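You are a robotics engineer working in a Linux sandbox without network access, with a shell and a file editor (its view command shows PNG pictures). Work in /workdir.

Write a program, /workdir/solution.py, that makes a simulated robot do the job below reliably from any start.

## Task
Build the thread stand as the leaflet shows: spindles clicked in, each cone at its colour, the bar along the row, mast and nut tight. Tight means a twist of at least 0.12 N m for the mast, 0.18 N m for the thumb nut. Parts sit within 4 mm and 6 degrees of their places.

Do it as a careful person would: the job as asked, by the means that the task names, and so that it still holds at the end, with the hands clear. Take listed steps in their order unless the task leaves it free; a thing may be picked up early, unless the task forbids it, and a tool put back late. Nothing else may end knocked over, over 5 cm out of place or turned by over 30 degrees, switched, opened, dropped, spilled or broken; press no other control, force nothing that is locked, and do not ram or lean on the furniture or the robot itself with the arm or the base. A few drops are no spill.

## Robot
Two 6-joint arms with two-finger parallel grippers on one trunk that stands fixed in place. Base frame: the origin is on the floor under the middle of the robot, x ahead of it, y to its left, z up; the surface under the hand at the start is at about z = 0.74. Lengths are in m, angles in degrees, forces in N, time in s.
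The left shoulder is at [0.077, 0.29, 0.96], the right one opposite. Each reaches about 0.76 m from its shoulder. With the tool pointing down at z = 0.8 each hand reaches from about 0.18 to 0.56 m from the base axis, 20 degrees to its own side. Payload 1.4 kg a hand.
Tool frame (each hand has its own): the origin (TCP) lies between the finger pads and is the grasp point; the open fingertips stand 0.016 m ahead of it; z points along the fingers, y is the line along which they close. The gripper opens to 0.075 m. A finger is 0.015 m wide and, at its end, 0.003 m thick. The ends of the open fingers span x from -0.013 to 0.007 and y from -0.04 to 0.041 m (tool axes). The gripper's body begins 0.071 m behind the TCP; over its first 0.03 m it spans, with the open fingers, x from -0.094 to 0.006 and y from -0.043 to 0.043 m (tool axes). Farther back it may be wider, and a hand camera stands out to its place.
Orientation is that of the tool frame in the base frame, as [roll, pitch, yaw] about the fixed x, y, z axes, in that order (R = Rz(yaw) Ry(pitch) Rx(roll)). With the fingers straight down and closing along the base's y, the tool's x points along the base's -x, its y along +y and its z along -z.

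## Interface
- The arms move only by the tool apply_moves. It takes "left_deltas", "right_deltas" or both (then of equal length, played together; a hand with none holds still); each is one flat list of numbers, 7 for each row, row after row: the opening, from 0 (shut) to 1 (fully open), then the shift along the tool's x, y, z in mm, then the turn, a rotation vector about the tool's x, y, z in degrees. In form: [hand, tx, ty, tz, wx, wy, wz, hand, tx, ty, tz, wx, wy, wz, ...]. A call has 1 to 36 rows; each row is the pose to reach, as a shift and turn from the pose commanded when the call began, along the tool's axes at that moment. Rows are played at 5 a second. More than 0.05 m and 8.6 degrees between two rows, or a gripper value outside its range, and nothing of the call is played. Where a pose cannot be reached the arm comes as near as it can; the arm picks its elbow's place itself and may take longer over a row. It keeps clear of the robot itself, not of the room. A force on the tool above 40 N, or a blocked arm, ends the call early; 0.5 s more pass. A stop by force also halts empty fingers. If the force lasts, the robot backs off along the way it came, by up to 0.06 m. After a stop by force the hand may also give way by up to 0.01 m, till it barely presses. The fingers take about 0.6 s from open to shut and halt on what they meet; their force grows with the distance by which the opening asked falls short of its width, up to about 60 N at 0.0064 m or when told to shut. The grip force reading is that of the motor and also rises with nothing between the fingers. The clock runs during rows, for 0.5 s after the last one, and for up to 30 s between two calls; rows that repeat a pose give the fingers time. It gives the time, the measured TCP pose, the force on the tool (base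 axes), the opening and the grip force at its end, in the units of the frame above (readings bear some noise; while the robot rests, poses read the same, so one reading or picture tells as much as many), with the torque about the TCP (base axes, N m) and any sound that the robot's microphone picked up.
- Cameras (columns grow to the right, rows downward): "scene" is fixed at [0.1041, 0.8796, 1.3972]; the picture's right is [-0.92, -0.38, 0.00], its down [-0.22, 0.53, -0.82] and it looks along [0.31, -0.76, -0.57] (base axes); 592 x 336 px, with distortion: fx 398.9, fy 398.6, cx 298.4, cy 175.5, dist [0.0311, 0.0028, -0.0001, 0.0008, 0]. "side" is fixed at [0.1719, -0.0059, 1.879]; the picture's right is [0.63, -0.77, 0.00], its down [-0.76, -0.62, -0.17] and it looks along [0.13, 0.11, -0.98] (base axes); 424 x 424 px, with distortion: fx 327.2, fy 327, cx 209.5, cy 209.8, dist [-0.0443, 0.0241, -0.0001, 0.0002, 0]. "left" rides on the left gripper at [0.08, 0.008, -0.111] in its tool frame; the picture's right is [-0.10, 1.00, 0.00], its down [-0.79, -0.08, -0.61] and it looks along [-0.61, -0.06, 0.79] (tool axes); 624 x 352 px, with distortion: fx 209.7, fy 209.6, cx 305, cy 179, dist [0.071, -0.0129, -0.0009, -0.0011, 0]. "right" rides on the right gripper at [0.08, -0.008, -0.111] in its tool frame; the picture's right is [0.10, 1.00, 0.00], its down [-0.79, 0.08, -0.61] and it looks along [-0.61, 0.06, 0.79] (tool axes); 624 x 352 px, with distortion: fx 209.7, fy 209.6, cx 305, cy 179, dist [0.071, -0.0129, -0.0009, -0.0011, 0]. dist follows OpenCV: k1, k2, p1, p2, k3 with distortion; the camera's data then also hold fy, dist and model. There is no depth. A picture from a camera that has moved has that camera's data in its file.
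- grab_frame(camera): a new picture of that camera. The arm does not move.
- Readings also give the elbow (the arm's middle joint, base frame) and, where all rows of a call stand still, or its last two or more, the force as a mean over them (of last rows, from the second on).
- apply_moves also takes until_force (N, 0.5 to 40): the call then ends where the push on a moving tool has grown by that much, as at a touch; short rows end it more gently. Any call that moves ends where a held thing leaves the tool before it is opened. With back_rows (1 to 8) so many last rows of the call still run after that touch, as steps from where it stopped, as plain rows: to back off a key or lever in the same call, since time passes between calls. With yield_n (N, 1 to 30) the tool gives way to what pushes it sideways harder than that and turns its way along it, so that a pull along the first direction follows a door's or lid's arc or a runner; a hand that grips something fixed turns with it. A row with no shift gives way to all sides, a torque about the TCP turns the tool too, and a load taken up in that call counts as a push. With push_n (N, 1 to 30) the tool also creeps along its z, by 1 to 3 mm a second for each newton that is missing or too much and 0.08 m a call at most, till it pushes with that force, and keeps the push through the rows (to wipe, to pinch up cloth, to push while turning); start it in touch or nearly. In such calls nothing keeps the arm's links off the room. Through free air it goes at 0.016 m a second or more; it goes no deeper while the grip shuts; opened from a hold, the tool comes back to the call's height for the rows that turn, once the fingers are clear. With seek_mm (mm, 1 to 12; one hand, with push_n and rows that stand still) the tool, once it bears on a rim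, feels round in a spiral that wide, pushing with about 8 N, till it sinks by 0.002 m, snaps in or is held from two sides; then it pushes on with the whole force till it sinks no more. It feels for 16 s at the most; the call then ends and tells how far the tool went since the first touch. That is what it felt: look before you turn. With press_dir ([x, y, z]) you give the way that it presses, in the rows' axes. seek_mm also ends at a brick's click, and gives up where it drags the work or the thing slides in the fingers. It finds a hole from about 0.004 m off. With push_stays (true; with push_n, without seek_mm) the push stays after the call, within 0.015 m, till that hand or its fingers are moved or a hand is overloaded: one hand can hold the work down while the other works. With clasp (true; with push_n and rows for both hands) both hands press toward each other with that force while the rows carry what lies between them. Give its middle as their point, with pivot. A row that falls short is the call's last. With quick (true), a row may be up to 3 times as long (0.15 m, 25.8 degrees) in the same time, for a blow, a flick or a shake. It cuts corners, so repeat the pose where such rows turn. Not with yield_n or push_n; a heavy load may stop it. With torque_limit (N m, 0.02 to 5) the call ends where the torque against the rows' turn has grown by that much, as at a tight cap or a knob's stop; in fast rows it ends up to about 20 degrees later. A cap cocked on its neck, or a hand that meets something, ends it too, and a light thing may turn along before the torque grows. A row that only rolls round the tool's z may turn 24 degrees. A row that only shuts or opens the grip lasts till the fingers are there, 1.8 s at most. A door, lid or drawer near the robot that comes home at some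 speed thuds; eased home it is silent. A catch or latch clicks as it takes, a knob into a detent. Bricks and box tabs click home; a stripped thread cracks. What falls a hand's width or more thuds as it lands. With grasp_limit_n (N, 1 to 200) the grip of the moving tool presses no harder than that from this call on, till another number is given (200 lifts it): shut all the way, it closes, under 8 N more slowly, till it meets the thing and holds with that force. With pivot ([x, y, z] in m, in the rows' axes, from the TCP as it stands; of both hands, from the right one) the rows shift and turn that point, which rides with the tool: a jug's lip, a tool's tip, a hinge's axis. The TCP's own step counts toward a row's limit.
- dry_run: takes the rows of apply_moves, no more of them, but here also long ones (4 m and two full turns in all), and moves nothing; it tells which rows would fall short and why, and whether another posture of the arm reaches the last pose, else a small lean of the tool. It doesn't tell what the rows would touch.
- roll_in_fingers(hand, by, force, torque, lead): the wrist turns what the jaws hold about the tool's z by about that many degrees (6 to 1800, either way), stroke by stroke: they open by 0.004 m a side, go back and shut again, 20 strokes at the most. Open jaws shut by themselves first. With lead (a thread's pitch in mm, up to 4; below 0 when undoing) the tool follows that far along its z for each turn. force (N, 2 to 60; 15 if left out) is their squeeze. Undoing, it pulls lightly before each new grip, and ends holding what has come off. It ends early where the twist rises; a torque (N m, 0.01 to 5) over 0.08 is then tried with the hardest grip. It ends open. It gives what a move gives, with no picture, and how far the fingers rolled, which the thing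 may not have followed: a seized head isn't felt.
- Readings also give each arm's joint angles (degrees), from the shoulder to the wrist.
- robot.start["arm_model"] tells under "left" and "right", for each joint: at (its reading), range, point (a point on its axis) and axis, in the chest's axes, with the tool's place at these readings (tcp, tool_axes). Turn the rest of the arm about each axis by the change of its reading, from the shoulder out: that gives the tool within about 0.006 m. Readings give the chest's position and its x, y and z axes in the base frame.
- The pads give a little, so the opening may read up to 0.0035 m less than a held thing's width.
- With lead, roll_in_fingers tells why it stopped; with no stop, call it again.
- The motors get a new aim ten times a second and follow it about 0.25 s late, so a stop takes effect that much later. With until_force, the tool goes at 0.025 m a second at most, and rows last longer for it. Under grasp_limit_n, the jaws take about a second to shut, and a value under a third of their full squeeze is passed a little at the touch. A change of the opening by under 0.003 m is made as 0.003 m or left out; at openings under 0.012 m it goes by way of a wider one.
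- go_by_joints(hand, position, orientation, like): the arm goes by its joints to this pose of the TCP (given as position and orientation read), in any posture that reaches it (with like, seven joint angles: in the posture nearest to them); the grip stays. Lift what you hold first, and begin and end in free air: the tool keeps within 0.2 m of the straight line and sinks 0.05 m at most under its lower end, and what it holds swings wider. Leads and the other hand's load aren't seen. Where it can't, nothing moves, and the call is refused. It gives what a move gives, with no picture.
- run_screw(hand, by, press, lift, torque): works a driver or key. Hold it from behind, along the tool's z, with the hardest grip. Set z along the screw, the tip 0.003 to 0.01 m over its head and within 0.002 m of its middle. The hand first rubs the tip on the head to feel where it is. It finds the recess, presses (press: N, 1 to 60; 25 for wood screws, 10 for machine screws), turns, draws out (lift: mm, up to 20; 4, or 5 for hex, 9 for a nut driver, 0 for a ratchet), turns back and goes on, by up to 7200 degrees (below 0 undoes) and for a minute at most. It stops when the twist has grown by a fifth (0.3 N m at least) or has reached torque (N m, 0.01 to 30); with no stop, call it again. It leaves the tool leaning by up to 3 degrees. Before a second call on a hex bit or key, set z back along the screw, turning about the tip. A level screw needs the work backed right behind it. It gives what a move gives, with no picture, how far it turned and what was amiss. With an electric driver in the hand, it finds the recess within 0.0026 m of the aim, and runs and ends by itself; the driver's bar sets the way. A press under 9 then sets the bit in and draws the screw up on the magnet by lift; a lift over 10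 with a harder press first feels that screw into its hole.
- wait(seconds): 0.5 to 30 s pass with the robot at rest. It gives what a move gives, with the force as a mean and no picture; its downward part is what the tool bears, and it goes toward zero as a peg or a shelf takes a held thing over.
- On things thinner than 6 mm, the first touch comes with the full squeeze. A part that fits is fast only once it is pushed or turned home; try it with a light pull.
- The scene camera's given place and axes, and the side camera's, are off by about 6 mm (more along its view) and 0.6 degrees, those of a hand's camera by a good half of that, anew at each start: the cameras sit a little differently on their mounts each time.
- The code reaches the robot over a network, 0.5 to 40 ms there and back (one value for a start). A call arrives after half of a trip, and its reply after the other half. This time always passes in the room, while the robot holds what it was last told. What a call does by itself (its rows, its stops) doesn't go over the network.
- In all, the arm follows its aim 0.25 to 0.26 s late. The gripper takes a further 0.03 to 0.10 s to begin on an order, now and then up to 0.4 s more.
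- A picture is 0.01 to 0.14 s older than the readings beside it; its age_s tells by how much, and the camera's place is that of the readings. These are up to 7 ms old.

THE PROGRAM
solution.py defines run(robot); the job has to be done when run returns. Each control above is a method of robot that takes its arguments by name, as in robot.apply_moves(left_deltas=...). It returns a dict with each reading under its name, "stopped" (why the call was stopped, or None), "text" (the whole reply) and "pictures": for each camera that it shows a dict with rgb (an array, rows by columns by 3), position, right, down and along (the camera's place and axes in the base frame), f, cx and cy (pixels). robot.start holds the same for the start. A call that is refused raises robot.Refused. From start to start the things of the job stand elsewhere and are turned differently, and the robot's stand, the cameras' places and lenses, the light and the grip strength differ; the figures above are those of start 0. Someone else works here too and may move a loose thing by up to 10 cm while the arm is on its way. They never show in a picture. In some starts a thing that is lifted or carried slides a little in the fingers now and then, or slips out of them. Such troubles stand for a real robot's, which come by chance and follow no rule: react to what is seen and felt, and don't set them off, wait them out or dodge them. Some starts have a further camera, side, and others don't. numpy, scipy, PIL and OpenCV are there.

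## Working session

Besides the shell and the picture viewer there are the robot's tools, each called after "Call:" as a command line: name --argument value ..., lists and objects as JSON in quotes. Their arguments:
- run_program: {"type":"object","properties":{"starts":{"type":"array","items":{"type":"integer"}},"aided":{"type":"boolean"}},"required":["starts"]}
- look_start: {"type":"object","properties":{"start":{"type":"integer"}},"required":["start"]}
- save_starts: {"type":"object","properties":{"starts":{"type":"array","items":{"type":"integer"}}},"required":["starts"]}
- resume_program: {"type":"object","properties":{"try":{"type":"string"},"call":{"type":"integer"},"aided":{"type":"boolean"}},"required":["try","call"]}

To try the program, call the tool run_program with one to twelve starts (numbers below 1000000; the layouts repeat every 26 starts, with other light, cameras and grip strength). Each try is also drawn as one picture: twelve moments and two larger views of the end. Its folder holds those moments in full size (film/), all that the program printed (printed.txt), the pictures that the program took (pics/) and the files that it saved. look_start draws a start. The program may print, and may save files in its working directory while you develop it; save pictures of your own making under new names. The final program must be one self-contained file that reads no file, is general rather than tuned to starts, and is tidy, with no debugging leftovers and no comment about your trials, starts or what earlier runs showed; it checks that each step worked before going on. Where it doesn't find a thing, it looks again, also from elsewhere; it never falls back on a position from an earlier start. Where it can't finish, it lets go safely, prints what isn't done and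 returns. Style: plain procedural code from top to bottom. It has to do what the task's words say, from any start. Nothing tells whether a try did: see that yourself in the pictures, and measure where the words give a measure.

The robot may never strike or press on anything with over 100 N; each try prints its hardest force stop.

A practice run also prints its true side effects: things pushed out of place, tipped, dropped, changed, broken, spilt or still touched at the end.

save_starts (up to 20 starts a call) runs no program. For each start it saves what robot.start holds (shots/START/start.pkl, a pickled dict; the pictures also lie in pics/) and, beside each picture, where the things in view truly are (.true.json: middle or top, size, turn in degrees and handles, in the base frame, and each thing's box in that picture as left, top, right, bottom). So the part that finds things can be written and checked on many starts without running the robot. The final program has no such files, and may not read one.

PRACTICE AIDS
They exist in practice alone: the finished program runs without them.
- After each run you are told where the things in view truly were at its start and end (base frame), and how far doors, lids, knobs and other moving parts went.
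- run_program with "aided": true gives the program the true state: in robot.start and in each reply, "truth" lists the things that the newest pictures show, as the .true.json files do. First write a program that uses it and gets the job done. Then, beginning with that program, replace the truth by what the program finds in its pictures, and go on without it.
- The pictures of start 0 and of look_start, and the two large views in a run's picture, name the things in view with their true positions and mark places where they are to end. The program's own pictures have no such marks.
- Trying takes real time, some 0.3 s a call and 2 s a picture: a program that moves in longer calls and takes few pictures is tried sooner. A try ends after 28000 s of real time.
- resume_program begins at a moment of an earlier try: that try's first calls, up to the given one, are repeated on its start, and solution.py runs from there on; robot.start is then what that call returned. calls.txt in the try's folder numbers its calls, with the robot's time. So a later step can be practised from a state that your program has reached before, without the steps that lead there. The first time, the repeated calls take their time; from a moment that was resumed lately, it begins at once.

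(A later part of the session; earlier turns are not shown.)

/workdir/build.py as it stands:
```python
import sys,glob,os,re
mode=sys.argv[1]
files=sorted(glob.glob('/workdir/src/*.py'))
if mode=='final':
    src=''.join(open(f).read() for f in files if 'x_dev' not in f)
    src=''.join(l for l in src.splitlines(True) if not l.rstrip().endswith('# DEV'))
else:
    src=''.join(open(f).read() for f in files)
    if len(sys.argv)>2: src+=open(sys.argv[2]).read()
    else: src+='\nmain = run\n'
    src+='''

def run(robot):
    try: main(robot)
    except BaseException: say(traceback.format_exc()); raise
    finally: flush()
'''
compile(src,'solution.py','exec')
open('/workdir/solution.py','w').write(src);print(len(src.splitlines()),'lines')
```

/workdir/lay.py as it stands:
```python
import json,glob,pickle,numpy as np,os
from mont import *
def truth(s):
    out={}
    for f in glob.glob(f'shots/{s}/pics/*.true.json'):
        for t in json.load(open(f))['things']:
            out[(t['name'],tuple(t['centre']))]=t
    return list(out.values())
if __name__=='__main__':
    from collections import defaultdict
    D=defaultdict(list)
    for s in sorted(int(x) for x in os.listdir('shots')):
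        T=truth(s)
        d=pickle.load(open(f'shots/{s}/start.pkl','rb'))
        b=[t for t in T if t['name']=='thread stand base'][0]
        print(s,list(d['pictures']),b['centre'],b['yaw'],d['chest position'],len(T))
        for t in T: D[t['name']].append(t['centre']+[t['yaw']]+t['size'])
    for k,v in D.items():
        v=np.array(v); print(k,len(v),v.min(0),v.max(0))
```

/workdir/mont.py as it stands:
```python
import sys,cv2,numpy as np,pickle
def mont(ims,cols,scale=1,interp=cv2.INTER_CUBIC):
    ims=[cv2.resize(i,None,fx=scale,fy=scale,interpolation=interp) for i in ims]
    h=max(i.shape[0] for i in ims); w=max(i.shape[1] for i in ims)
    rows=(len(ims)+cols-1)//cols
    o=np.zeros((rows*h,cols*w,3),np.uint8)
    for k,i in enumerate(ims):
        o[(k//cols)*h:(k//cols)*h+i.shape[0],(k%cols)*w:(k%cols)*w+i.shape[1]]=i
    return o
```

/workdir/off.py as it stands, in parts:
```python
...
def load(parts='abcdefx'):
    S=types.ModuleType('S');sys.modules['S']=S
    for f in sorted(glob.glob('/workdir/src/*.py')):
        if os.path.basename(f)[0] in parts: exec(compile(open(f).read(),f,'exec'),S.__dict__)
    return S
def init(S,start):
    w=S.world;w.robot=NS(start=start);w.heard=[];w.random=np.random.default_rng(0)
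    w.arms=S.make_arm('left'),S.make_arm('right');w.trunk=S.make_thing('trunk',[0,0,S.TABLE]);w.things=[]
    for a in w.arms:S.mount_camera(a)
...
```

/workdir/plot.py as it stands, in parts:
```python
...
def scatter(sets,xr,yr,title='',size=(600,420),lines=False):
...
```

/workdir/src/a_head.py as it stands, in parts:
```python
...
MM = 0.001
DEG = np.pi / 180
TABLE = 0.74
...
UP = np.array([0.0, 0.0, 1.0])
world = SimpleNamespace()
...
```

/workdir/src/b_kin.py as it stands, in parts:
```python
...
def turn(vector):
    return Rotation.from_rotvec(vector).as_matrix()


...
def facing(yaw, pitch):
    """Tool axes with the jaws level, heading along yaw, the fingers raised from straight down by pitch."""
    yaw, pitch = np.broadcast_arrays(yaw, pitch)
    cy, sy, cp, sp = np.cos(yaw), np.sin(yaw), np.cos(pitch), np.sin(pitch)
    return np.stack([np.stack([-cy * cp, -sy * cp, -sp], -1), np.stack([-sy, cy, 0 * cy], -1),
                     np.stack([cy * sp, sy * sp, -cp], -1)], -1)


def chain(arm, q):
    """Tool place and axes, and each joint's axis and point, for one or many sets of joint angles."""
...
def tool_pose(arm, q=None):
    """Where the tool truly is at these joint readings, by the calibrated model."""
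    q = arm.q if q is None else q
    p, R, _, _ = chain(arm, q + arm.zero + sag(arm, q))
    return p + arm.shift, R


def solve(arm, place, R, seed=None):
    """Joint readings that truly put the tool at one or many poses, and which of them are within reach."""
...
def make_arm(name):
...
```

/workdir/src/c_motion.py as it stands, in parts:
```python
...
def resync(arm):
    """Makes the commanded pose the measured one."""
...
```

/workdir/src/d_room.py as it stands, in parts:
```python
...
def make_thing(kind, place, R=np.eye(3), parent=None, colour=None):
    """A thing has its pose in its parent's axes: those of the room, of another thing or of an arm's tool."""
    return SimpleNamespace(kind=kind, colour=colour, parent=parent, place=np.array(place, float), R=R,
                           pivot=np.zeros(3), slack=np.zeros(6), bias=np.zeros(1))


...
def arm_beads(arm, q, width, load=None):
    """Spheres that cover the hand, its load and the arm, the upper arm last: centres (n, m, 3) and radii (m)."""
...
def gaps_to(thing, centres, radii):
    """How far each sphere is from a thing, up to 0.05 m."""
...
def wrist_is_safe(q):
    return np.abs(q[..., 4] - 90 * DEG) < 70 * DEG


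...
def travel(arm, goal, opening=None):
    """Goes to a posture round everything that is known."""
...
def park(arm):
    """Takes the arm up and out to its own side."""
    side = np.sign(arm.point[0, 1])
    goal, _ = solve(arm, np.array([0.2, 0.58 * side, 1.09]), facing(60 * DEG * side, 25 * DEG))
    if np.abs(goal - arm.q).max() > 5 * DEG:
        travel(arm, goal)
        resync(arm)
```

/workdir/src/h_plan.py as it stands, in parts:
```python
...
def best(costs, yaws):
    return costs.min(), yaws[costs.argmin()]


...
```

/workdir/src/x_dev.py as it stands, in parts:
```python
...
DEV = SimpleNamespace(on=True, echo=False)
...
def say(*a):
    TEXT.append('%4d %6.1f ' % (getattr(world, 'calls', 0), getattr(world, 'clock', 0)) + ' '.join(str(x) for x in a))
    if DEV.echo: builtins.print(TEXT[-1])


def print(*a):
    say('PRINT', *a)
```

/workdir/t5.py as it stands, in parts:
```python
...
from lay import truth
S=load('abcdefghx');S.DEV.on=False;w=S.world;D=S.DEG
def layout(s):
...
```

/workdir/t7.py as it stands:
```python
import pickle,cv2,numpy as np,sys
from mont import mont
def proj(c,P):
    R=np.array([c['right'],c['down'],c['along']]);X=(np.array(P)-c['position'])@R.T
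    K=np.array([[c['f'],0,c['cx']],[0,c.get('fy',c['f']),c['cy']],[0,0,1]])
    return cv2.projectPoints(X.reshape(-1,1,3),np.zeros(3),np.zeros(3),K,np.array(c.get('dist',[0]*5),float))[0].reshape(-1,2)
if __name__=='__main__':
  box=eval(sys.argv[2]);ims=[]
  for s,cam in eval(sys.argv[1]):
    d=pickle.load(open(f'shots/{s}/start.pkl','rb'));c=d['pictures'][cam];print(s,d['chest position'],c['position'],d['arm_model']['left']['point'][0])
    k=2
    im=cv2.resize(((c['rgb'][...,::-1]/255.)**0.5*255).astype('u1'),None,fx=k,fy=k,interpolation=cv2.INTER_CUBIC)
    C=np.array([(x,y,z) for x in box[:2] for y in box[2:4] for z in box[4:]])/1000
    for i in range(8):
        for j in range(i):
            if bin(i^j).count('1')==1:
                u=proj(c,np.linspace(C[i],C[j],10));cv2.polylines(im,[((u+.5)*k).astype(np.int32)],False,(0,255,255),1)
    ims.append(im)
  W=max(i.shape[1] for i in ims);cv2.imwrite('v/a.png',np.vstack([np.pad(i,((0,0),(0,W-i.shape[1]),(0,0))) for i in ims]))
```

```bash
cd /workdir; cut -c1-520 runs/038_start12/log.txt
```

```text
   6   17.5 0.0 0.77 -90 10 left hand would fall short: row 12, 13, 14, 15, 16, 17, 18, 19, 20, 21, 22, 23, 24, 25, 26, 27 (row 12: the arm would meet the robot's body; short by 0.007 m and 0.0 degrees; no clear posture reaches the last pose from here)
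   6   17.5 [(2, 270, 1, 50), (4, 260, 1, 50), (6, 250, 1, 50), (8, 240, 1, 38), (10, 229, 1, 28), (12, 219, 1, 18), (14, 209, 1, 8), (16, 199, 1, -1), (18, 189, 1, -11), (20, 179, 1, -21), (22, 169, 1, -31), (24, 159, 1, -41), (26, 149, 1, -47)]
   6   17.5 0.0 0.77 -90 30 left hand would fall short: row 12, 13, 14, 15, 16, 17, 18, 19, 20, 21, 22, 23, 24, 25, 26, 27 (row 12: the arm would meet the robot's body; short by 0.007 m and 0.0 degrees; no clear posture reaches the last pose from here)
   6   17.5 [(2, 270, 1, 50), (4, 260, 1, 50), (6, 250, 1, 50), (8, 240, 1, 38), (10, 229, 1, 28), (12, 219, 1, 18), (14, 209, 1, 8), (16, 199, 1, -1), (18, 189, 1, -11), (20, 179, 1, -21), (22, 169, 1, -31), (24, 159, 1, -41), (26, 149, 1, -50)]
   6   17.5 0.28 0.765 0 5 left hand would fall short: row 14, 15, 16, 17, 18, 19, 20, 21, 22, 23, 24, 25, 26, 27 (row 14: the arm would meet the robot's body; short by 0.005 m and 0.0 degrees; no clear posture reaches the last pose from here)
   6   17.5 [(2, 270, 1, 4), (4, 260, 1, 4), (6, 250, 1, 4), (8, 240, 1, 4), (10, 229, 1, 2), (12, 219, 1, -7), (14, 209, 1, -17), (16, 199, 1, -26), (18, 189, 1, -35), (20, 179, 1, -42), (22, 169, 1, -48), (24, 159, 1, -48), (26, 149, 1, -48)]
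   6   17.5 0.28 0.765 0 20 left hand would fall short: row 2, 3, 4, 5, 6, 7, 8, 9, 10, 11, 12, 13, 14, 15, 16, 17, 18, 19, 20, 21, 22, 23, 24, 25, 26, 27 (row 2: the arm would meet the robot's body; short by 0.034 m and 0.0 degrees; no clear posture reaches the last pose from here)
   6   17.5 [(2, 270, 1, -25), (4, 260, 1, -25), (6, 250, 1, -25), (8, 240, 1, -25), (10, 229, 1, -25), (12, 219, 1, -25), (14, 209, 0, -25), (16, 199, 0, -25), (18, 189, 0, -25), (20, 179, 0, -23), (22, 169, 0, -23), (24, 159, 0, -27), (26, 149, 0, -32)]
   6   17.5 0.28 0.765 60 10 left hand would fall short: row 10, 11, 12, 13, 14, 15, 16, 17, 18, 19, 20, 21, 22, 23, 24, 25, 26, 27 (row 10: the arm would meet the robot's body; short by 0.004 m and 0.0 degrees; no clear posture reaches the last pose from here)
   6   17.5 [(2, 270, 1, 50), (4, 260, 1, 30), (6, 250, 1, 20), (8, 240, 1, 10), (10, 229, 1, 0), (12, 219, 1, -4), (14, 209, 1, -4), (16, 199, 1, -4), (18, 189, 1, -6), (20, 179, 1, -16), (22, 169, 0, -26), (24, 159, 0, -36), (26, 149, 0, -46)]
   6   17.5 0.28 0.765 -90 10 left hand would fall short: row 12, 13, 14, 15, 16, 17, 18, 19, 20, 21, 22, 23, 24, 25, 26, 27 (row 12: the arm would meet the robot's body; short by 0.007 m and 0.0 degrees; no clear posture reaches the last pose from here)
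   6   17.5 [(2, 270, 1, 50), (4, 260, 1, 50), (6, 250, 1, 50), (8, 240, 1, 38), (10, 229, 1, 28), (12, 219, 1, 18), (14, 209, 1, 8), (16, 199, 1, -1), (18, 189, 1, -11), (20, 179, 1, -21), (22, 169, 0, -31), (24, 159, 0, -41), (26, 149, 0, -51)]
   6   17.5 0.23 0.83 0 5 left hand would fall short: row 15, 16, 17, 18, 19, 20, 21, 22, 23, 24, 25, 26, 27 (row 15: the arm would meet the robot's body; short by 0.006 m and 0.0 degrees; no clear posture reaches the last pose from here)
   6   17.5 [(2, 270, 1, 50), (4, 260, 1, 49), (6, 250, 1, 42), (8, 240, 1, 35), (10, 229, 1, 28), (12, 219, 1, 21), (14, 209, 1, 14), (16, 199, 1, 7), (18, 189, 1, 4), (20, 179, 1, 2), (22, 169, 1, 0), (24, 159, 1, -2), (26, 149, 1, -9)]
   6   17.5 0.23 0.83 -80 5 left hand would fall short: row 14, 15, 16, 17, 18, 19, 20, 21, 22, 23, 24, 25, 26, 27 (row 14: the arm would meet the robot's body; short by 0.007 m and 0.0 degrees; no clear posture reaches the last pose from here)
   6   17.5 [(2, 270, 1, 50), (4, 260, 1, 50), (6, 250, 1, 50), (8, 240, 1, 39), (10, 229, 1, 29), (12, 219, 1, 19), (14, 209, 1, 12), (16, 199, 1, 4), (18, 189, 1, 0), (20, 179, 1, -7), (22, 169, 1, -15), (24, 159, 1, -22), (26, 149, 1, -29)]
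   6   17.5 0.23 0.83 60 15 left hand would fall short: row 14, 15, 16, 17, 18, 19, 20, 21, 22, 23, 24, 25, 26, 27 (row 14: the arm would meet the robot's body; short by 0.006 m and 0.0 degrees; no clear posture reaches the last pose from here)
   6   17.5 [(2, 270, 1, 50), (4, 260, 1, 50), (6, 250, 1, 50), (8, 240, 1, 50), (10, 229, 1, 30), (12, 219, 1, 20), (14, 209, 1, 11), (16, 199, 1, 6), (18, 189, 1, 0), (20, 179, 1, -8), (22, 169, 1, -13), (24, 159, 1, -20), (26, 149, 1, -27)]
   6   17.5 0.0 0.77 -45 10 left hand would fall short: row 9, 10, 11, 12, 13, 14, 15, 16, 17, 18, 19, 20, 21, 22, 23, 24, 25, 26, 27 (row 9: the arm would meet the robot's body; short by 0.003 m and 0.0 degrees; no clear posture reaches the last pose from here)
   6   17.5 [(2, 270, 1, 18), (4, 260, 1, 8), (6, 250, 1, 0), (8, 240, 1, 0), (10, 229, 1, 0), (12, 219, 1, 0), (14, 209, 1, 0), (16, 199, 1, 0), (18, 189, 1, -1), (20, 179, 1, -11), (22, 169, 1, -21), (24, 159, 1, -31), (26, 149, 1, -41)]
```

```bash
cd /workdir; python3 - <<'E'
from lay import truth
for s in range(26):
    T=truth(s)
    b=[t for t in T if 'bar' in t['name']]
    print(s,[(t['centre'][:2],t['yaw']) for t in b],[(t['name'].split()[-1],t['centre'][:2]) for t in T if t['centre'][0]<0.27 and 'bar' not in t['name']], [t['centre'][:2] for t in T if 'base' in t['name']])
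E
cat > e14.py <<'E'

import re
def main(robot):
    world.robot, world.heard, world.random = robot, [], np.random.default_rng(0)
    world.arms = make_arm('left'), make_arm('right')
    world.trunk = make_thing('trunk', [0, 0, TABLE]); world.things = []
    for arm in sorted(world.arms, key=lambda a: -abs(tool_pose(a)[0][1])): park(arm)
    arm = world.arms[0]
    q, ok = solve(arm, np.array([0.33, 0.2, 0.9]), facing(0, 10 * DEG)); travel(arm, q); resync(arm)
    p0, R0, _, _ = chain(arm, arm.aim)
    out = []; U = world.random.uniform
    while len(out) < 900:
        y, z = U(-0.15, 0.45), U(0.755, 0.93) if U() < 0.6 else U(0.755, 0.79)
        yaw = np.arctan2(y - 0.3, 0.17) + U(-1.9, 1.9); pitch = U(-35, 45) * DEG; roll = U(-30, 30) * DEG * (U() < 0.5)
        R = facing(yaw, pitch) @ turn([roll, 0, 0]); op = U(0.3, 1)
        xs = np.r_[np.arange(0.38, 0.1, -0.02)]
        P = np.c_[xs, np.full(len(xs), y), np.full(len(xs), z)]
        Q, ok = solve(arm, P, R[None])
        if not ok[:9].all() or not wrist_is_safe(Q[:9]).all(): continue
        rows = np.c_[np.full(len(P), op), (P - p0) @ R0 / MM, np.tile(Rotation.from_matrix(R0.T @ R).as_rotvec(degrees=True), (len(P), 1))]
        try: r = robot.dry_run(left_deltas=rows.ravel().tolist())
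        except robot.Refused as e: say(e); continue
        out.append((P, R, op, r['text'], (yaw, pitch, roll)))
    pickle.dump(out, open('probe.pkl', 'wb'))
E
python3 build.py dev e14.py
```

```text
0 [([0.269, 0.115], -87.0)] [] [[0.384, 0.077]]
1 [([0.294, 0.025], -78.0)] [] [[0.42, 0.034]]
2 [([0.268, -0.011], -91.0)] [('cone', [0.269, 0.219])] [[0.413, 0.072]]
3 [([0.246, 0.036], -94.0)] [('dish', [0.225, -0.225]), ('cone', [0.22, 0.392])] [[0.354, 0.019]]
4 [([0.257, 0.089], -95.0)] [('cone', [0.253, 0.313])] [[0.395, 0.112]]
5 [([0.277, 0.024], -103.0)] [] [[0.413, 0.025]]
6 [([0.285, 0.003], -85.0)] [('cone', [0.25, 0.275])] [[0.411, 0.041]]
7 [([0.315, 0.084], -86.0)] [] [[0.413, 0.075]]
8 [([0.219, -0.017], -99.0)] [('dish', [0.231, -0.25]), ('cone', [0.194, 0.223]), ('cone', [0.219, 0.381])] [[0.354, -0.039]]
9 [([0.302, 0.073], -94.0)] [] [[0.4, 0.043]]
10 [([0.29, -0.03], -90.0)] [('cone', [0.268, 0.219]), ('adapter', [0.232, -0.121])] [[0.403, -0.015]]
11 [([0.278, -0.042], -89.0)] [('dish', [0.261, -0.256])] [[0.389, -0.042]]
12 [([0.209, -0.021], -96.0)] [('dish', [0.189, -0.278]), ('cone', [0.244, 0.239]), ('dish', [0.261, -0.447])] [[0.345, -0.034]]
13 [([0.304, -0.019], -98.0)] [('adapter', [0.237, 0.189])] [[0.411, -0.032]]
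14 [([0.328, 0.0], -99.0)] [] [[0.453, -0.076]]
15 [([0.208, 0.024], -86.0)] [('dish', [0.218, -0.311]), ('cone', [0.248, 0.522])] [[0.343, 0.098]]
16 [([0.248, 0.086], -91.0)] [('dish', [0.231, -0.241]), ('cone', [0.244, 0.515])] [[0.366, 0.024]]
17 [([0.318, 0.059], -100.0)] [] [[0.434, 0.022]]
18 [([0.344, 0.038], -81.0)] [] [[0.473, 0.057]]
19 [([0.211, 0.084], -82.0)] [('dish', [0.209, -0.323]), ('cone', [0.217, 0.468]), ('cone', [0.263, 0.587])] [[0.325, 0.146]]
20 [([0.269, 0.082], -78.0)] [] [[0.413, 0.074]]
21 [([0.268, 0.093], -89.0)] [('dish', [0.252, -0.14]), ('cone', [0.265, 0.342]), ('cone', [0.264, 0.454])] [[0.401, 0.153]]
22 [([0.308, 0.009], -89.0)] [] [[0.426, 0.037]]
23 [([0.29, -0.002], -106.0)] [('cone', [0.263, 0.253]), ('cone', [0.264, 0.423])] [[0.426, 0.07]]
24 [([0.264, 0.053], -90.0)] [] [[0.388, 0.004]]
25 [([0.322, 0.057], -95.0)] [] [[0.452, 0.088]]
1353 lines
```

Call:
run_program --starts '[12]'

```text
start 12: the program ran to its end; ended at 33 s after 906 calls; force stops 0; side effects: none; picture: runs/039_start12/film.png
truly, at the start (base frame, m): thread stand base middle [0.345, -0.034, 0.755], turned -89.0 degrees; cone dish middle [0.189, -0.278, 0.747], turned -27.0 degrees; cone adapter middle [0.452, 0.155, 0.761], turned -1.0 degrees; yellow thread cone middle [0.426, 0.233, 0.796], turned 171.0 degrees; cone dish middle [0.369, -0.462, 0.747], turned -168.0 degrees; cone adapter middle [0.54, 0.137, 0.761], turned 175.0 degrees; orange thread cone middle [0.244, 0.239, 0.796], turned -178.0 degrees; cone dish middle [0.261, -0.447, 0.747], turned -62.0 degrees; cone adapter middle [0.464, 0.096, 0.761], turned 138.0 degrees; teal thread cone middle [0.478, 0.354, 0.796], turned -56.0 degrees; cone dish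 middle [0.452, -0.37, 0.747], turned -83.0 degrees; cone adapter middle [0.453, -0.005, 0.761], turned 132.0 degrees; purple thread cone middle [0.333, 0.333, 0.796], turned -137.0 degrees; thread guide bar middle [0.209, -0.021, 0.758], turned -96.0 degrees; spindle middle [0.491, -0.11, 0.799], turned -86.0 degrees; spindle middle [0.494, -0.155, 0.799], turned -86.0 degrees
truly, at the end (base frame, m): thread stand base middle [0.345, -0.034, 0.755], turned -89.0 degrees; cone dish middle [0.189, -0.278, 0.747], turned -27.0 degrees; cone adapter middle [0.452, 0.155, 0.761], turned -1.0 degrees; yellow thread cone middle [0.426, 0.233, 0.796], turned 171.0 degrees; cone dish middle [0.369, -0.462, 0.747], turned -168.0 degrees; cone adapter middle [0.54, 0.137, 0.761], turned 175.0 degrees; orange thread cone middle [0.244, 0.239, 0.796], turned -178.0 degrees; cone dish middle [0.261, -0.447, 0.747], turned -62.0 degrees; cone adapter middle [0.464, 0.096, 0.761], turned 138.0 degrees; teal thread cone middle [0.478, 0.354, 0.796], turned -56.0 degrees; cone dish middle [0.452, -0.37, 0.747], turned -83.0 degrees; cone adapter middle [0.453, -0.005, 0.761], turned 132.0 degrees; purple thread cone middle [0.333, 0.333, 0.796], turned -137.0 degrees; thread guide bar middle [0.209, -0.021, 0.758], turned -96.0 degrees; spindle middle [0.491, -0.11, 0.799], turned -86.0 degrees; spindle middle [0.494, -0.155, 0.799], turned -86.0 degrees
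```

```bash
cd /workdir; export OMP_NUM_THREADS=1 OPENBLAS_NUM_THREADS=1; cat > t8.py <<'E'
from off import *
import re,collections
S=load('abcdefghx');S.DEV.on=False;w=S.world;D=S.DEG
init(S,pickle.load(open('shots/12/start.pkl','rb')));arm=w.arms[0]
O=pickle.load(open('runs/039_start12/probe.pkl','rb'))
why=collections.Counter();data=[]
for P,R,op,t,ang in O:
    m=re.search(r'\(row (\d+): ([^;]*); short by ([\d.]+) m and ([\d.]+) deg',t)
    if not m: why[t[:40]]+=1;continue
    why[m[2]]+=1
    k=int(m[1])-1
    if 'body' in m[2] and k>0 and float(m[3])<0.024 and float(m[4])<1:
        data.append((P[k]+[float(m[3]),0,0],R,op,ang))
if __name__=='__main__':
    print(why,len(data))
    import matplotlib;matplotlib.use('agg');import matplotlib.pyplot as plt
    P=np.array([d[0] for d in data]);R=np.array([d[1] for d in data]);op=np.array([d[2] for d in data])
    Q,ok=S.solve(arm,P,R)
    G=[];I=[]
    for q,o in zip(Q,op):
        c,r=S.arm_beads(arm,q[None],o*0.075);g=S.gaps_to(w.trunk,c[:,:-6],r[:-6])[0];G.append(g.min());I.append(g.argmin())
    G=np.array(G);I=np.array(I);n=len(S.FINGER_BEADS)*2;print(n,n+len(S.HAND_BEADS))
    f,a=plt.subplots(2,2,figsize=(13,9));a=a.ravel()
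    for ax,x in zip(a,(I,P[:,1],P[:,2],op)):ax.scatter(x,G*1000,c=I,s=9,cmap='jet')
    plt.savefig('v/a.png',dpi=80)
E
python3 t8.py
```

```text
Counter({"the arm would meet the robot's body": 831, 'every row is in reach': 64, 'joint 6 at its end (1 is at the shoulder)': 5}) 831Traceback (most recent call last):
  File "/workdir/t8.py", line 16, in <module>
    import matplotlib;matplotlib.use('agg');import matplotlib.pyplot as plt
    ^^^^^^^^^^^^^^^^^
ModuleNotFoundError: No module named 'matplotlib'
```

View /workdir/v/a.png

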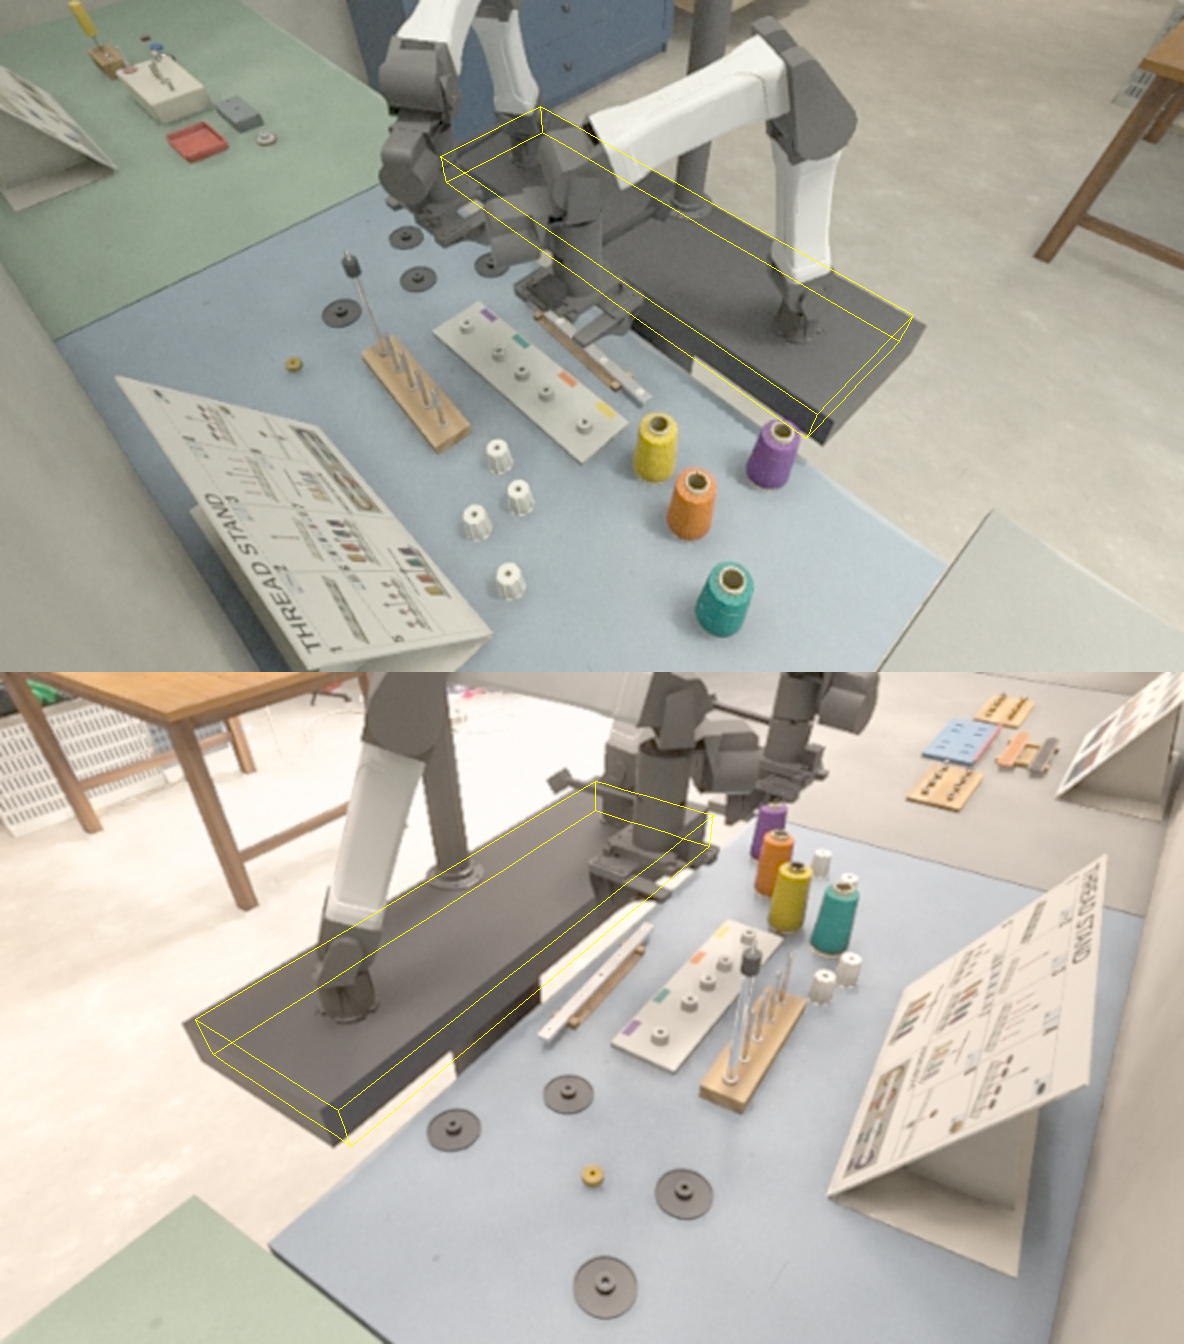

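```bash
cd /workdir; export OMP_NUM_THREADS=1 OPENBLAS_NUM_THREADS=1; sed -i '/^if __name__/,$d' t8.py; cat > t9.py <<'E'
from t8 import *
from scipy.optimize import least_squares
np.set_printoptions(precision=1,suppress=True,linewidth=200)
P=np.array([d[0] for d in data])*1000;R=np.array([d[1] for d in data]);op=np.array([d[2] for d in data])
def box(c,X,Z):
    d=np.stack([c[...,0]-X,np.abs(c[...,2]-(Z-30))-30],-1)
    return np.linalg.norm(np.maximum(d,0),axis=-1)+np.minimum(d.max(-1),0)
def dist(v):
    B=v[2:].reshape(-1,5);out=[]
    for s in(1,-1):
        loc=np.stack([np.broadcast_to(B[:,0],(len(P),len(B))),s*(B[:,1]+B[:,4]*op[:,None]*37.5),np.broadcast_to(B[:,2],(len(P),len(B)))],-1)
        out.append(box(P[:,None]+np.einsum('nij,nkj->nki',R,loc),v[0],v[1])-B[:,3])
    return np.minimum(*out)
v0=np.r_[150,853,0,0,10,20,1, 0,25,-50,20,1, -90,25,-50,20,1, 0,40,-80,20,0, -90,40,-80,20,0, 90,10,-120,30,0, 80,10,-111,30,0,-44,0,-150,45,0]
f=lambda v:np.r_[dist(v).min(1),0.02*(v-v0)*np.r_[30,30,np.tile([1,1,1,1,30],(len(v0)-2)//5)]]
r=least_squares(f,v0*1.,loss='soft_l1',f_scale=1.5)
d=dist(r.x);print(r.x[:2]);print(np.c_[r.x[2:].reshape(-1,5),np.bincount(d.argmin(1),minlength=d.shape[1])]);e=d.min(1);print(np.percentile(e,[1,5,25,50,75,95,99]))
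bad=np.argsort(-np.abs(e))[:25]
for i in bad:print(P[i],np.array(data[i][3])/D,round(op[i],2),round(e[i],1),d[i].argmin())
E
python3 t9.py
```

```text
[154.2 855.4]
[[  -0.9    4.2   13.7   27.6    0.8  241. ]
 [   0.4   28.2  -47.2   23.5    0.7  141. ]
 [ -89.2   27.1  -50.4   20.5    0.8   75. ]
 [  -0.    44.7  -77.6   24.     0.2  120. ]
 [ -89.6   41.7  -78.8   20.2    0.3   74. ]
 [  85.9    9.5 -121.4   24.9   -0.3  131. ]
 [  78.7   10.  -115.4   25.2   -0.4   43. ]
 [ -43.5    0.  -149.8   43.9   -0.     6. ]]
[-40.1 -13.5  -4.    0.1   4.2  19.5  48.2]
[260.  315.7 907.9] [17.3 23.   0. ] 0.98 81.6 0
[255.  399.3 915.9] [37.8 30.7 22.9] 0.4 78.3 1
[267.  260.2 879.5] [-5.5 23.3  0. ] 0.93 73.9 6
[248.  339.1 884.9] [ 6.2 17.5  4.7] 0.51 70.8 0
[238.  237.9 909.2] [-11.4  16.9   4.5] 0.37 67.2 0
[272.  337.8 880.7] [ 8.  33.1  0. ] 0.47 53.9 6
[277.  332.6 893. ] [20.3 39.2 -0. ] 0.5 52.1 6
[232.  443.9 778.7] [-33.6  34.7  -0. ] 0.34 -51.8 6
[137.  443.1 761.4] [ 42.1 -22.2  11.4] 0.7 -51.5 3
[234.  204.  860.7] [-12.6  17.8  -0. ] 0.66 51.4 1
[133.  449.4 782.4] [63.1 -5.3 -0.3] 0.95 -49.1 1
[216.  230.2 915.1] [-20.3  10.9   5.9] 0.41 48.2 0
[216.  408.9 919.3] [40.7 22.9 -8.9] 0.44 48.2 0
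[151.  439.2 783.2] [71.8 -6.9 19.1] 0.99 -46.9 4
[108.  449.3 777.9] [ 74.6 -20.7 -15.9] 0.73 -46.4 1
[154.  438.  763.5] [23.9 -6.4 15.8] 0.44 -44.8 3
[250.  437.5 763.7] [104.3 -30.4  29.2] 0.37 -44.4 7
[191.  293.7 929.4] [-24.6  26.2  -0. ] 0.59 43.1 0
[203.  424.1 756.3] [-10.9  20.2  -0. ] 0.6 -43.1 6
[203.  192.3 923.7] [-46.1  19.6   0. ] 0.3 42.7 0
[207.  445.6 818.8] [108.1 -31.3  -0. ] 0.8 -40.7 2
[213.  371.9 898.1] [24.9 20.6 24.7] 0.34 39.7 0
[210.  439.5 766.8] [-18.4  21.2  15.3] 0.57 -38.6 6
[194.  312.6 918.7] [-37.5  41.2  -0. ] 0.56 36.1 0
[182.  231.1 922.4] [21.3 36.  12. ] 0.47 35.1 0
```

```bash
cd /workdir; export OMP_NUM_THREADS=1 OPENBLAS_NUM_THREADS=1; python3 - <<'E'
s=open('t9.py').read()
s=s.replace("P=np.array([d[0]","data=[d for d in data if d[0][1]<0.17 or (d[0][1]<0.38 and d[0][2]<0.83 and d[3][1]<0.2)];print(len(data))\nP=np.array([d[0]",1).replace("[1,1,1,1,30]","[1,1,1,1,3]")
open('t9.py','w').write(s)
E
python3 t9.py
```

```text
518
[152.4 852.2]
[[   0.4    1.3    9.8   22.6    1.3  114. ]
 [   1.    26.4  -48.5   22.6    0.9   94. ]
 [ -89.6   26.1  -50.4   20.3    0.9   60. ]
 [   0.2   41.9  -79.1   21.9    0.4   74. ]
 [ -90.2   41.1  -79.    20.9    0.4   63. ]
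 [  87.3    9.5 -119.7   26.5   -0.3   76. ]
 [  79.3    9.9 -112.7   27.9   -0.4   34. ]
 [ -44.     0.  -149.9   44.8    0.     3. ]]
[-12.9  -8.5  -3.4   0.1   4.3  11.8  26.3]
[124.  -80.8 925.6] [-24.4  40.3   0. ] 0.44 43.0 0
[146.  117.  922.2] [-77.6  33.5  -0. ] 0.46 38.9 0
[110.  -58.3 921.5] [-27.1  23.3  -0. ] 0.46 37.5 0
[123.  -22.8 924.2] [-3.2 21.4  4.1] 0.92 36.9 0
[104.   89.4 918.1] [-43.4  31.8 -25.5] 0.35 28.7 0
[124.   93.4 909.4] [-83.8  42.6   0. ] 0.93 27.0 0
[222.  -10.5 822.3] [-141.9   16.     0. ] 0.45 22.8 2
[202.  294.8 788.3] [ 4.2 -0.7  0. ] 0.62 21.7 6
[106.  -92.4 904.8] [-24.8  28.5  -0. ] 0.73 21.1 0
[133.  126.3 869.3] [-87.6  36.4  19.2] 0.33 -17.9 0
[228.  152.  806.5] [-119.    24.6   -0. ] 0.52 17.9 2
[220.   33.1 806.7] [-106.7   36.7    0. ] 0.34 17.7 1
[233.  -47.6 837.2] [-127.9   11.7  -16. ] 0.78 16.0 1
[129.   32.6 907.7] [ 12.4  39.5 -16.5] 0.87 15.7 0
[197.  290.  755.4] [ 40.8 -32.3  29.6] 0.62 -15.3 3
[ 232.  -118.8  789.6] [-98.8  18.5   0. ] 0.31 15.2 2
[209.  -80.2 806.4] [-138.3   43.8   -0. ] 0.42 14.6 0
[210.  144.6 848.3] [-94.1   5.1   0. ] 0.39 14.5 0
[ 210.  -128.7  840.2] [-108.4   43.9    0. ] 0.39 13.7 0
[245.   19.6 794.7] [-96.3  10.8  -9.9] 0.35 13.7 3
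[272.   15.1 778.4] [-108.2  -19.2  -28.8] 0.88 -13.5 4
[251.   30.6 802. ] [-67.9  30.5 -15.9] 0.32 -13.4 5
[194.  116.  885.6] [-77.6  29.5 -22.7] 0.35 13.3 0
[208.  159.8 856.4] [-81.2  -9.8  -0. ] 0.92 -13.0 0
[131.   22.7 871.2] [-63.6  36.9  11.1] 0.59 -13.0 0
```

```bash
cd /workdir; export OMP_NUM_THREADS=1 OPENBLAS_NUM_THREADS=1; cat > t9.py <<'E'
from t8 import *
from scipy.optimize import least_squares
np.set_printoptions(precision=1,suppress=True,linewidth=200)
data=[d for d in data if d[0][0]>0.16 and( d[0][1]<0.17 or (d[0][1]<0.38 and d[0][2]<0.83 and d[3][1]<0.2))];print(len(data))
P=np.array([d[0] for d in data])*1000;R=np.array([d[1] for d in data]);op=np.array([d[2] for d in data])
def box(c,X,Z):
    d=np.stack([c[...,0]-X,c[...,2]-Z],-1)
    return np.linalg.norm(np.maximum(d,0),axis=-1)+np.minimum(d.max(-1),0)
def dist(v):
    B=v[2:].reshape(-1,5);out=[]
    for s in(1,-1):
        loc=np.stack([np.broadcast_to(B[:,0],(len(P),len(B))),s*(B[:,1]+B[:,4]*op[:,None]*37.5),np.broadcast_to(B[:,2],(len(P),len(B)))],-1)
        out.append(box(P[:,None]+np.einsum('nij,nkj->nki',R,loc),v[0],v[1])-B[:,3])
    return np.minimum(*out)
rng=np.random.default_rng(0);best=None
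for t in range(25):
    K=rng.integers(4,9)
    v0=np.r_[150,853,np.r_[np.c_[rng.uniform(-70,0,K),rng.uniform(0,30,K),rng.uniform(-110,10,K),rng.uniform(20,50,K),np.zeros(K)].ravel(),85,3,-115,25,0]]
    f=lambda v:np.r_[dist(v).min(1),0.01*(v-v0)*np.r_[30,30,np.tile([1,1,1,1,3],(len(v0)-2)//5)]]
    r=least_squares(f,v0*1.,loss='soft_l1',f_scale=1.5,max_nfev=150);print(K,round(r.cost),end='; ')
    if best is None or r.cost<best.cost:best=r
r=best
d=dist(r.x);print(r.x[:2]);print(np.c_[r.x[2:].reshape(-1,5),np.bincount(d.argmin(1),minlength=d.shape[1])]);e=d.min(1);print(np.percentile(e,[1,5,25,50,75,95,99]))
bad=np.argsort(-np.abs(e))[:12]
for i in bad:print(P[i],np.array(data[i][3])/D,round(op[i],2),round(e[i],1),d[i].argmin())
E
python3 t9.py
```

```text
503
8 1134; 7 4520; 8 1986; 4 1060; 4 1154; 7 5641; 8 1149; 7 1128; 8 2758; 8 2816; 6 1094; 7 1099; 7 1007; 4 2281; 8 1573; 6 1003; 6 1431; 6 1146; 8 3208; 7 1153; 4 1149; 5 3883; 6 1800; 6 1168; 5 1146; [150.3 854.5]
[[  -1.3   53.7  -55.9   24.7    0.   120. ]
 [ -84.8   50.9  -62.3   28.7   -0.   125. ]
 [ -14.4   25.8  -32.6   39.3    0.3   52. ]
 [  -7.3   32.8   -2.    28.3    0.    97. ]
 [ -18.2   33.5  -74.4   48.8   -0.3   22. ]
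 [ -10.9    5.1  -34.3   32.4    0.6    0. ]
 [  91.6   -0.9 -123.3   23.3    0.1   87. ]]
[-11.   -4.6  -1.1  -0.    1.    5.5  10.4]
[202.  294.8 788.3] [ 4.2 -0.7  0. ] 0.62 20.4 4
[197.  305.1 775.4] [ 2.8 -2.7  3.1] 0.45 17.9 4
[197.  290.  755.4] [ 40.8 -32.3  29.6] 0.62 -16.9 0
[207.  256.  777.2] [-6.6  3.4 -6.3] 0.76 16.4 6
[172.  268.  755.7] [ 22.3 -31.1   4.7] 0.85 -13.8 3
[202.  248.4 770.7] [ 4.7  1.8 -0. ] 0.42 13.3 6
[162.  -19.1 766.4] [  0.2 -20.4  18.2] 0.77 -12.8 3
[173.  282.  755.6] [ 23.8 -29.4  -0. ] 0.31 -12.2 3
[273.  165.5 755.7] [51.4 28.6 -0. ] 0.7 12.0 6
[162.  174.6 764.3] [  4.7 -20.9 -22.4] 0.32 -11.1 3
[175.  373.2 755.5] [ 25. -30.   0.] 0.56 -11.0 3
[169.   59.3 757.8] [  7.6 -19.9  24.3] 0.53 -10.9 3
```

```bash
cd /workdir; python3 - <<'E'
from t7 import *
from lay import truth
ims=[]
for s in range(26):
    d=pickle.load(open(f'shots/{s}/start.pkl','rb'));b=[t for t in truth(s) if 'bar' in t['name']][0]
    for n,c in d['pictures'].items():
        u=proj(c,[b['centre']])[0];h,w=c['rgb'].shape[:2];dist=np.linalg.norm(np.array(b['centre'])-c['position'])
        if 20<u[0]<w-20 and 20<u[1]<h-20:
            r=0.19*c['f']/dist;el=np.degrees(np.arcsin((c['position'][2]-0.76)/dist))
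            if el<62:ims.append((r,cv2.resize(cv2.getRectSubPix(np.ascontiguousarray(c['rgb'][...,::-1]),(int(2*r),int(2*r)),tuple(u)),(430,430),interpolation=cv2.INTER_CUBIC)))
ims.sort(key=lambda x:-x[0]);print([int(i[0]) for i in ims])
I=[i[1] for i in ims[:9]]
cv2.imwrite('v/a.png',np.vstack([np.hstack(I[k:k+3]) for k in(0,3,6)]))
E
```

```text
[114, 113, 112, 111, 110, 105, 104, 100, 100, 99, 96, 94, 90, 76, 75, 75, 71, 70, 67, 67, 67, 67, 67, 66, 65, 64, 63, 63, 63, 63, 62, 61, 60, 60, 60, 59, 59, 58, 57, 56, 55, 53, 53]
```

View /workdir/v/a.png

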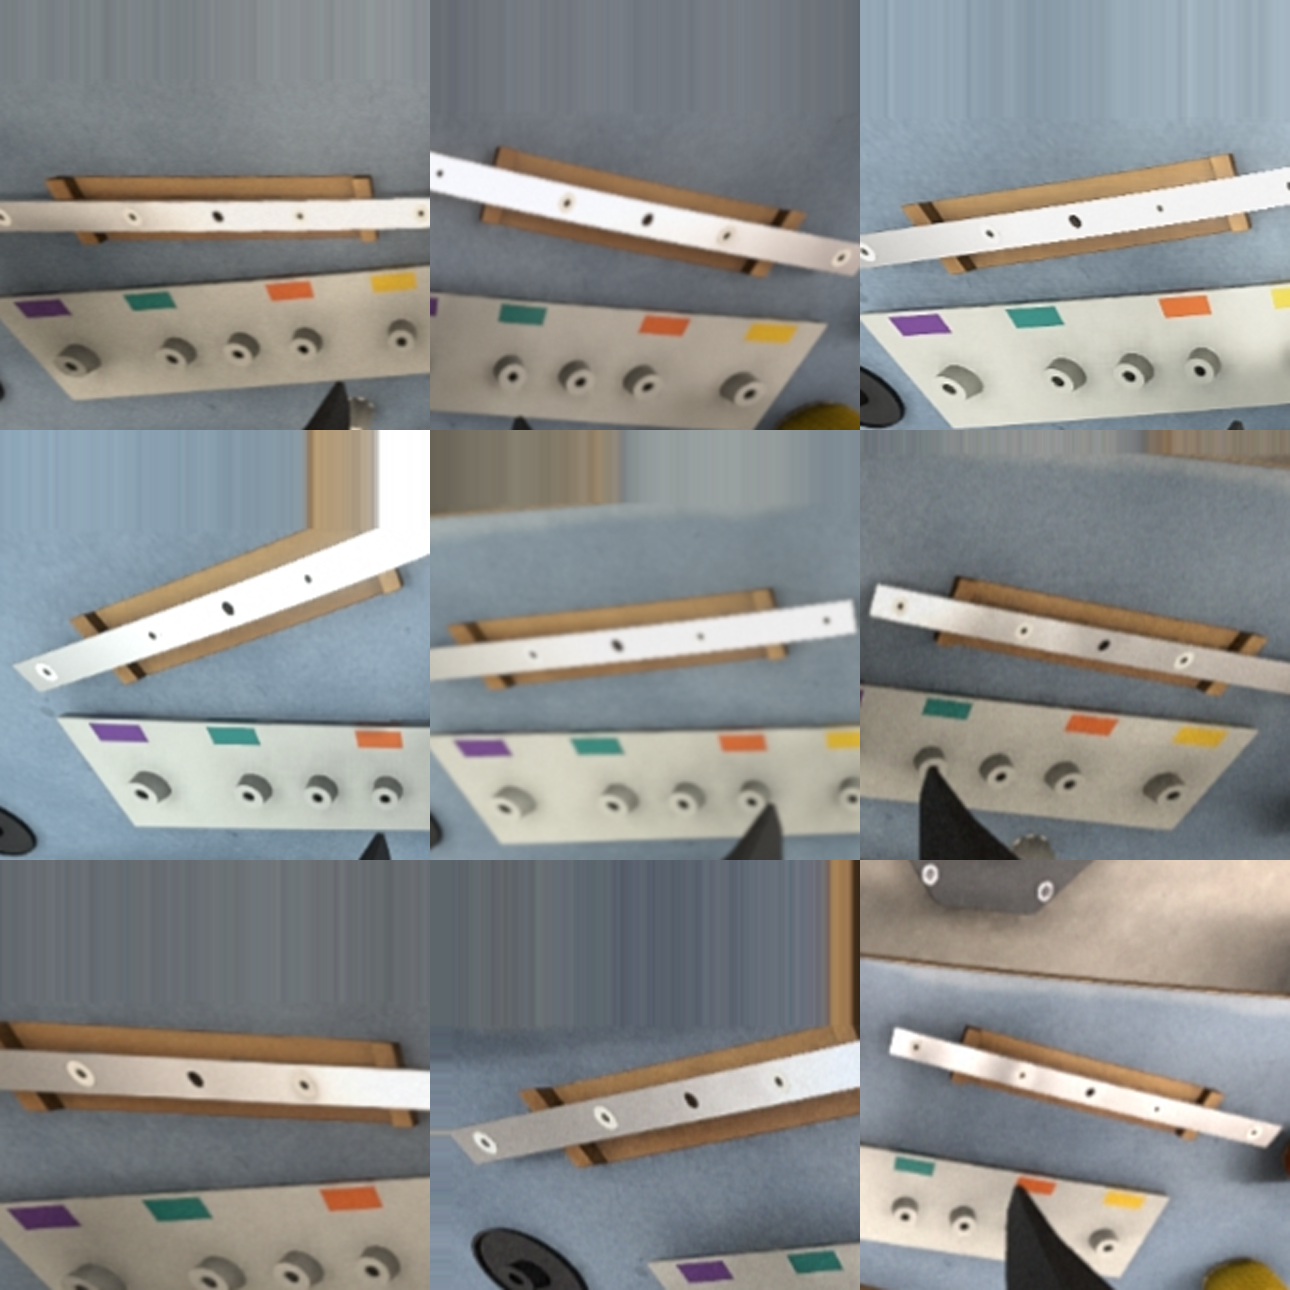

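```bash
cd /workdir; cat > e14.py <<'E'

import re
def main(robot):
    world.robot, world.heard, world.random = robot, [], np.random.default_rng(0)
    world.arms = make_arm('left'), make_arm('right')
    world.trunk = make_thing('trunk', [0, 0, TABLE]); world.things = []
    for arm in sorted(world.arms, key=lambda a: -abs(tool_pose(a)[0][1])): park(arm)
    arm = world.arms[0]
    q, ok = solve(arm, np.array([0.33, 0.2, 0.9]), facing(0, 10 * DEG)); travel(arm, q); resync(arm)
    p0, R0, _, _ = chain(arm, arm.aim)
    out = []
    def probe(y, z, R):
        xs = np.r_[np.arange(0.32, 0.1, -0.02)]
        P = np.c_[xs, np.full(len(xs), y), np.full(len(xs), z)]
        rows = np.c_[np.full(len(P), 0.5), (P - p0) @ R0 / MM, np.tile(Rotation.from_matrix(R0.T @ R).as_rotvec(degrees=True), (len(P), 1))]
        t = robot.dry_run(left_deltas=rows.ravel().tolist())['text']
        out.append((P, R, 0.5, t, (0, 0, 0)))
        m = re.search(r'\(row (\d+): ([^;]*); short by ([\d.]+) m and ([\d.]+) deg', t)
        return '  -  ' if not m else '%4d%s' % (1000 * (xs[int(m[1]) - 1] + float(m[3])), ' ' if 'body' in m[2] else 'j')
    for y in (-0.02, 0.08):
      for z in (0.772, 0.80, 0.83, 0.86):
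        for yaw in (-98, -90, -82):
            for pitch in (20, 35):
                say('bar', y, z, yaw, pitch, ''.join(probe(y, z, turn(yaw * DEG * UP) @ turn([-lean * DEG, 0, 0]) @ facing(0, pitch * DEG)) for lean in range(0, 41, 5)))
    for y in (0.28, 0.22, 0.38, -0.28):
      for z in (0.76, 0.79, 0.83, 0.87, 0.91):
        for yaw in (-30, 0, 30):
            say('dish', y, z, yaw, ''.join(probe(y, z, facing(yaw * DEG, pitch * DEG)) for pitch in range(-40, 11, 10)))
    pickle.dump(out, open('probe.pkl', 'wb'))
E
python3 build.py dev e14.py
```

```text
1358 lines
```

Call:
run_program --starts '[12]'

```text
start 12: the program ran to its end; ended at 23 s after 798 calls; force stops 0; side effects: none; picture: runs/040_start12/film.png
truly, at the start (base frame, m): thread stand base middle [0.345, -0.034, 0.755], turned -89.0 degrees; cone dish middle [0.189, -0.278, 0.747], turned -27.0 degrees; cone adapter middle [0.452, 0.155, 0.761], turned -1.0 degrees; yellow thread cone middle [0.426, 0.233, 0.796], turned 171.0 degrees; cone dish middle [0.369, -0.462, 0.747], turned -168.0 degrees; cone adapter middle [0.54, 0.137, 0.761], turned 175.0 degrees; orange thread cone middle [0.244, 0.239, 0.796], turned -178.0 degrees; cone dish middle [0.261, -0.447, 0.747], turned -62.0 degrees; cone adapter middle [0.464, 0.096, 0.761], turned 138.0 degrees; teal thread cone middle [0.478, 0.354, 0.796], turned -56.0 degrees; cone dish middle [0.452, -0.37, 0.747], turned -83.0 degrees; cone adapter middle [0.453, -0.005, 0.761], turned 132.0 degrees; purple thread cone middle [0.333, 0.333, 0.796], turned -137.0 degrees; thread guide bar middle [0.209, -0.021, 0.758], turned -96.0 degrees; spindle middle [0.491, -0.11, 0.799], turned -86.0 degrees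; spindle middle [0.494, -0.155, 0.799], turned -86.0 degrees
truly, at the end (base frame, m): thread stand base middle [0.345, -0.034, 0.755], turned -89.0 degrees; cone dish middle [0.189, -0.278, 0.747], turned -27.0 degrees; cone adapter middle [0.452, 0.155, 0.761], turned -1.0 degrees; yellow thread cone middle [0.426, 0.233, 0.796], turned 171.0 degrees; cone dish middle [0.369, -0.462, 0.747], turned -168.0 degrees; cone adapter middle [0.54, 0.137, 0.761], turned 175.0 degrees; orange thread cone middle [0.244, 0.239, 0.796], turned -178.0 degrees; cone dish middle [0.261, -0.447, 0.747], turned -62.0 degrees; cone adapter middle [0.464, 0.096, 0.761], turned 138.0 degrees; teal thread cone middle [0.478, 0.354, 0.796], turned -56.0 degrees; cone dish middle [0.452, -0.37, 0.747], turned -83.0 degrees; cone adapter middle [0.453, -0.005, 0.761], turned 132.0 degrees; purple thread cone middle [0.333, 0.333, 0.796], turned -137.0 degrees; thread guide bar middle [0.209, -0.021, 0.758], turned -96.0 degrees; spindle middle [0.491, -0.11, 0.799], turned -86.0 degrees; spindle middle [0.494, -0.155, 0.799], turned -86.0 degrees
```

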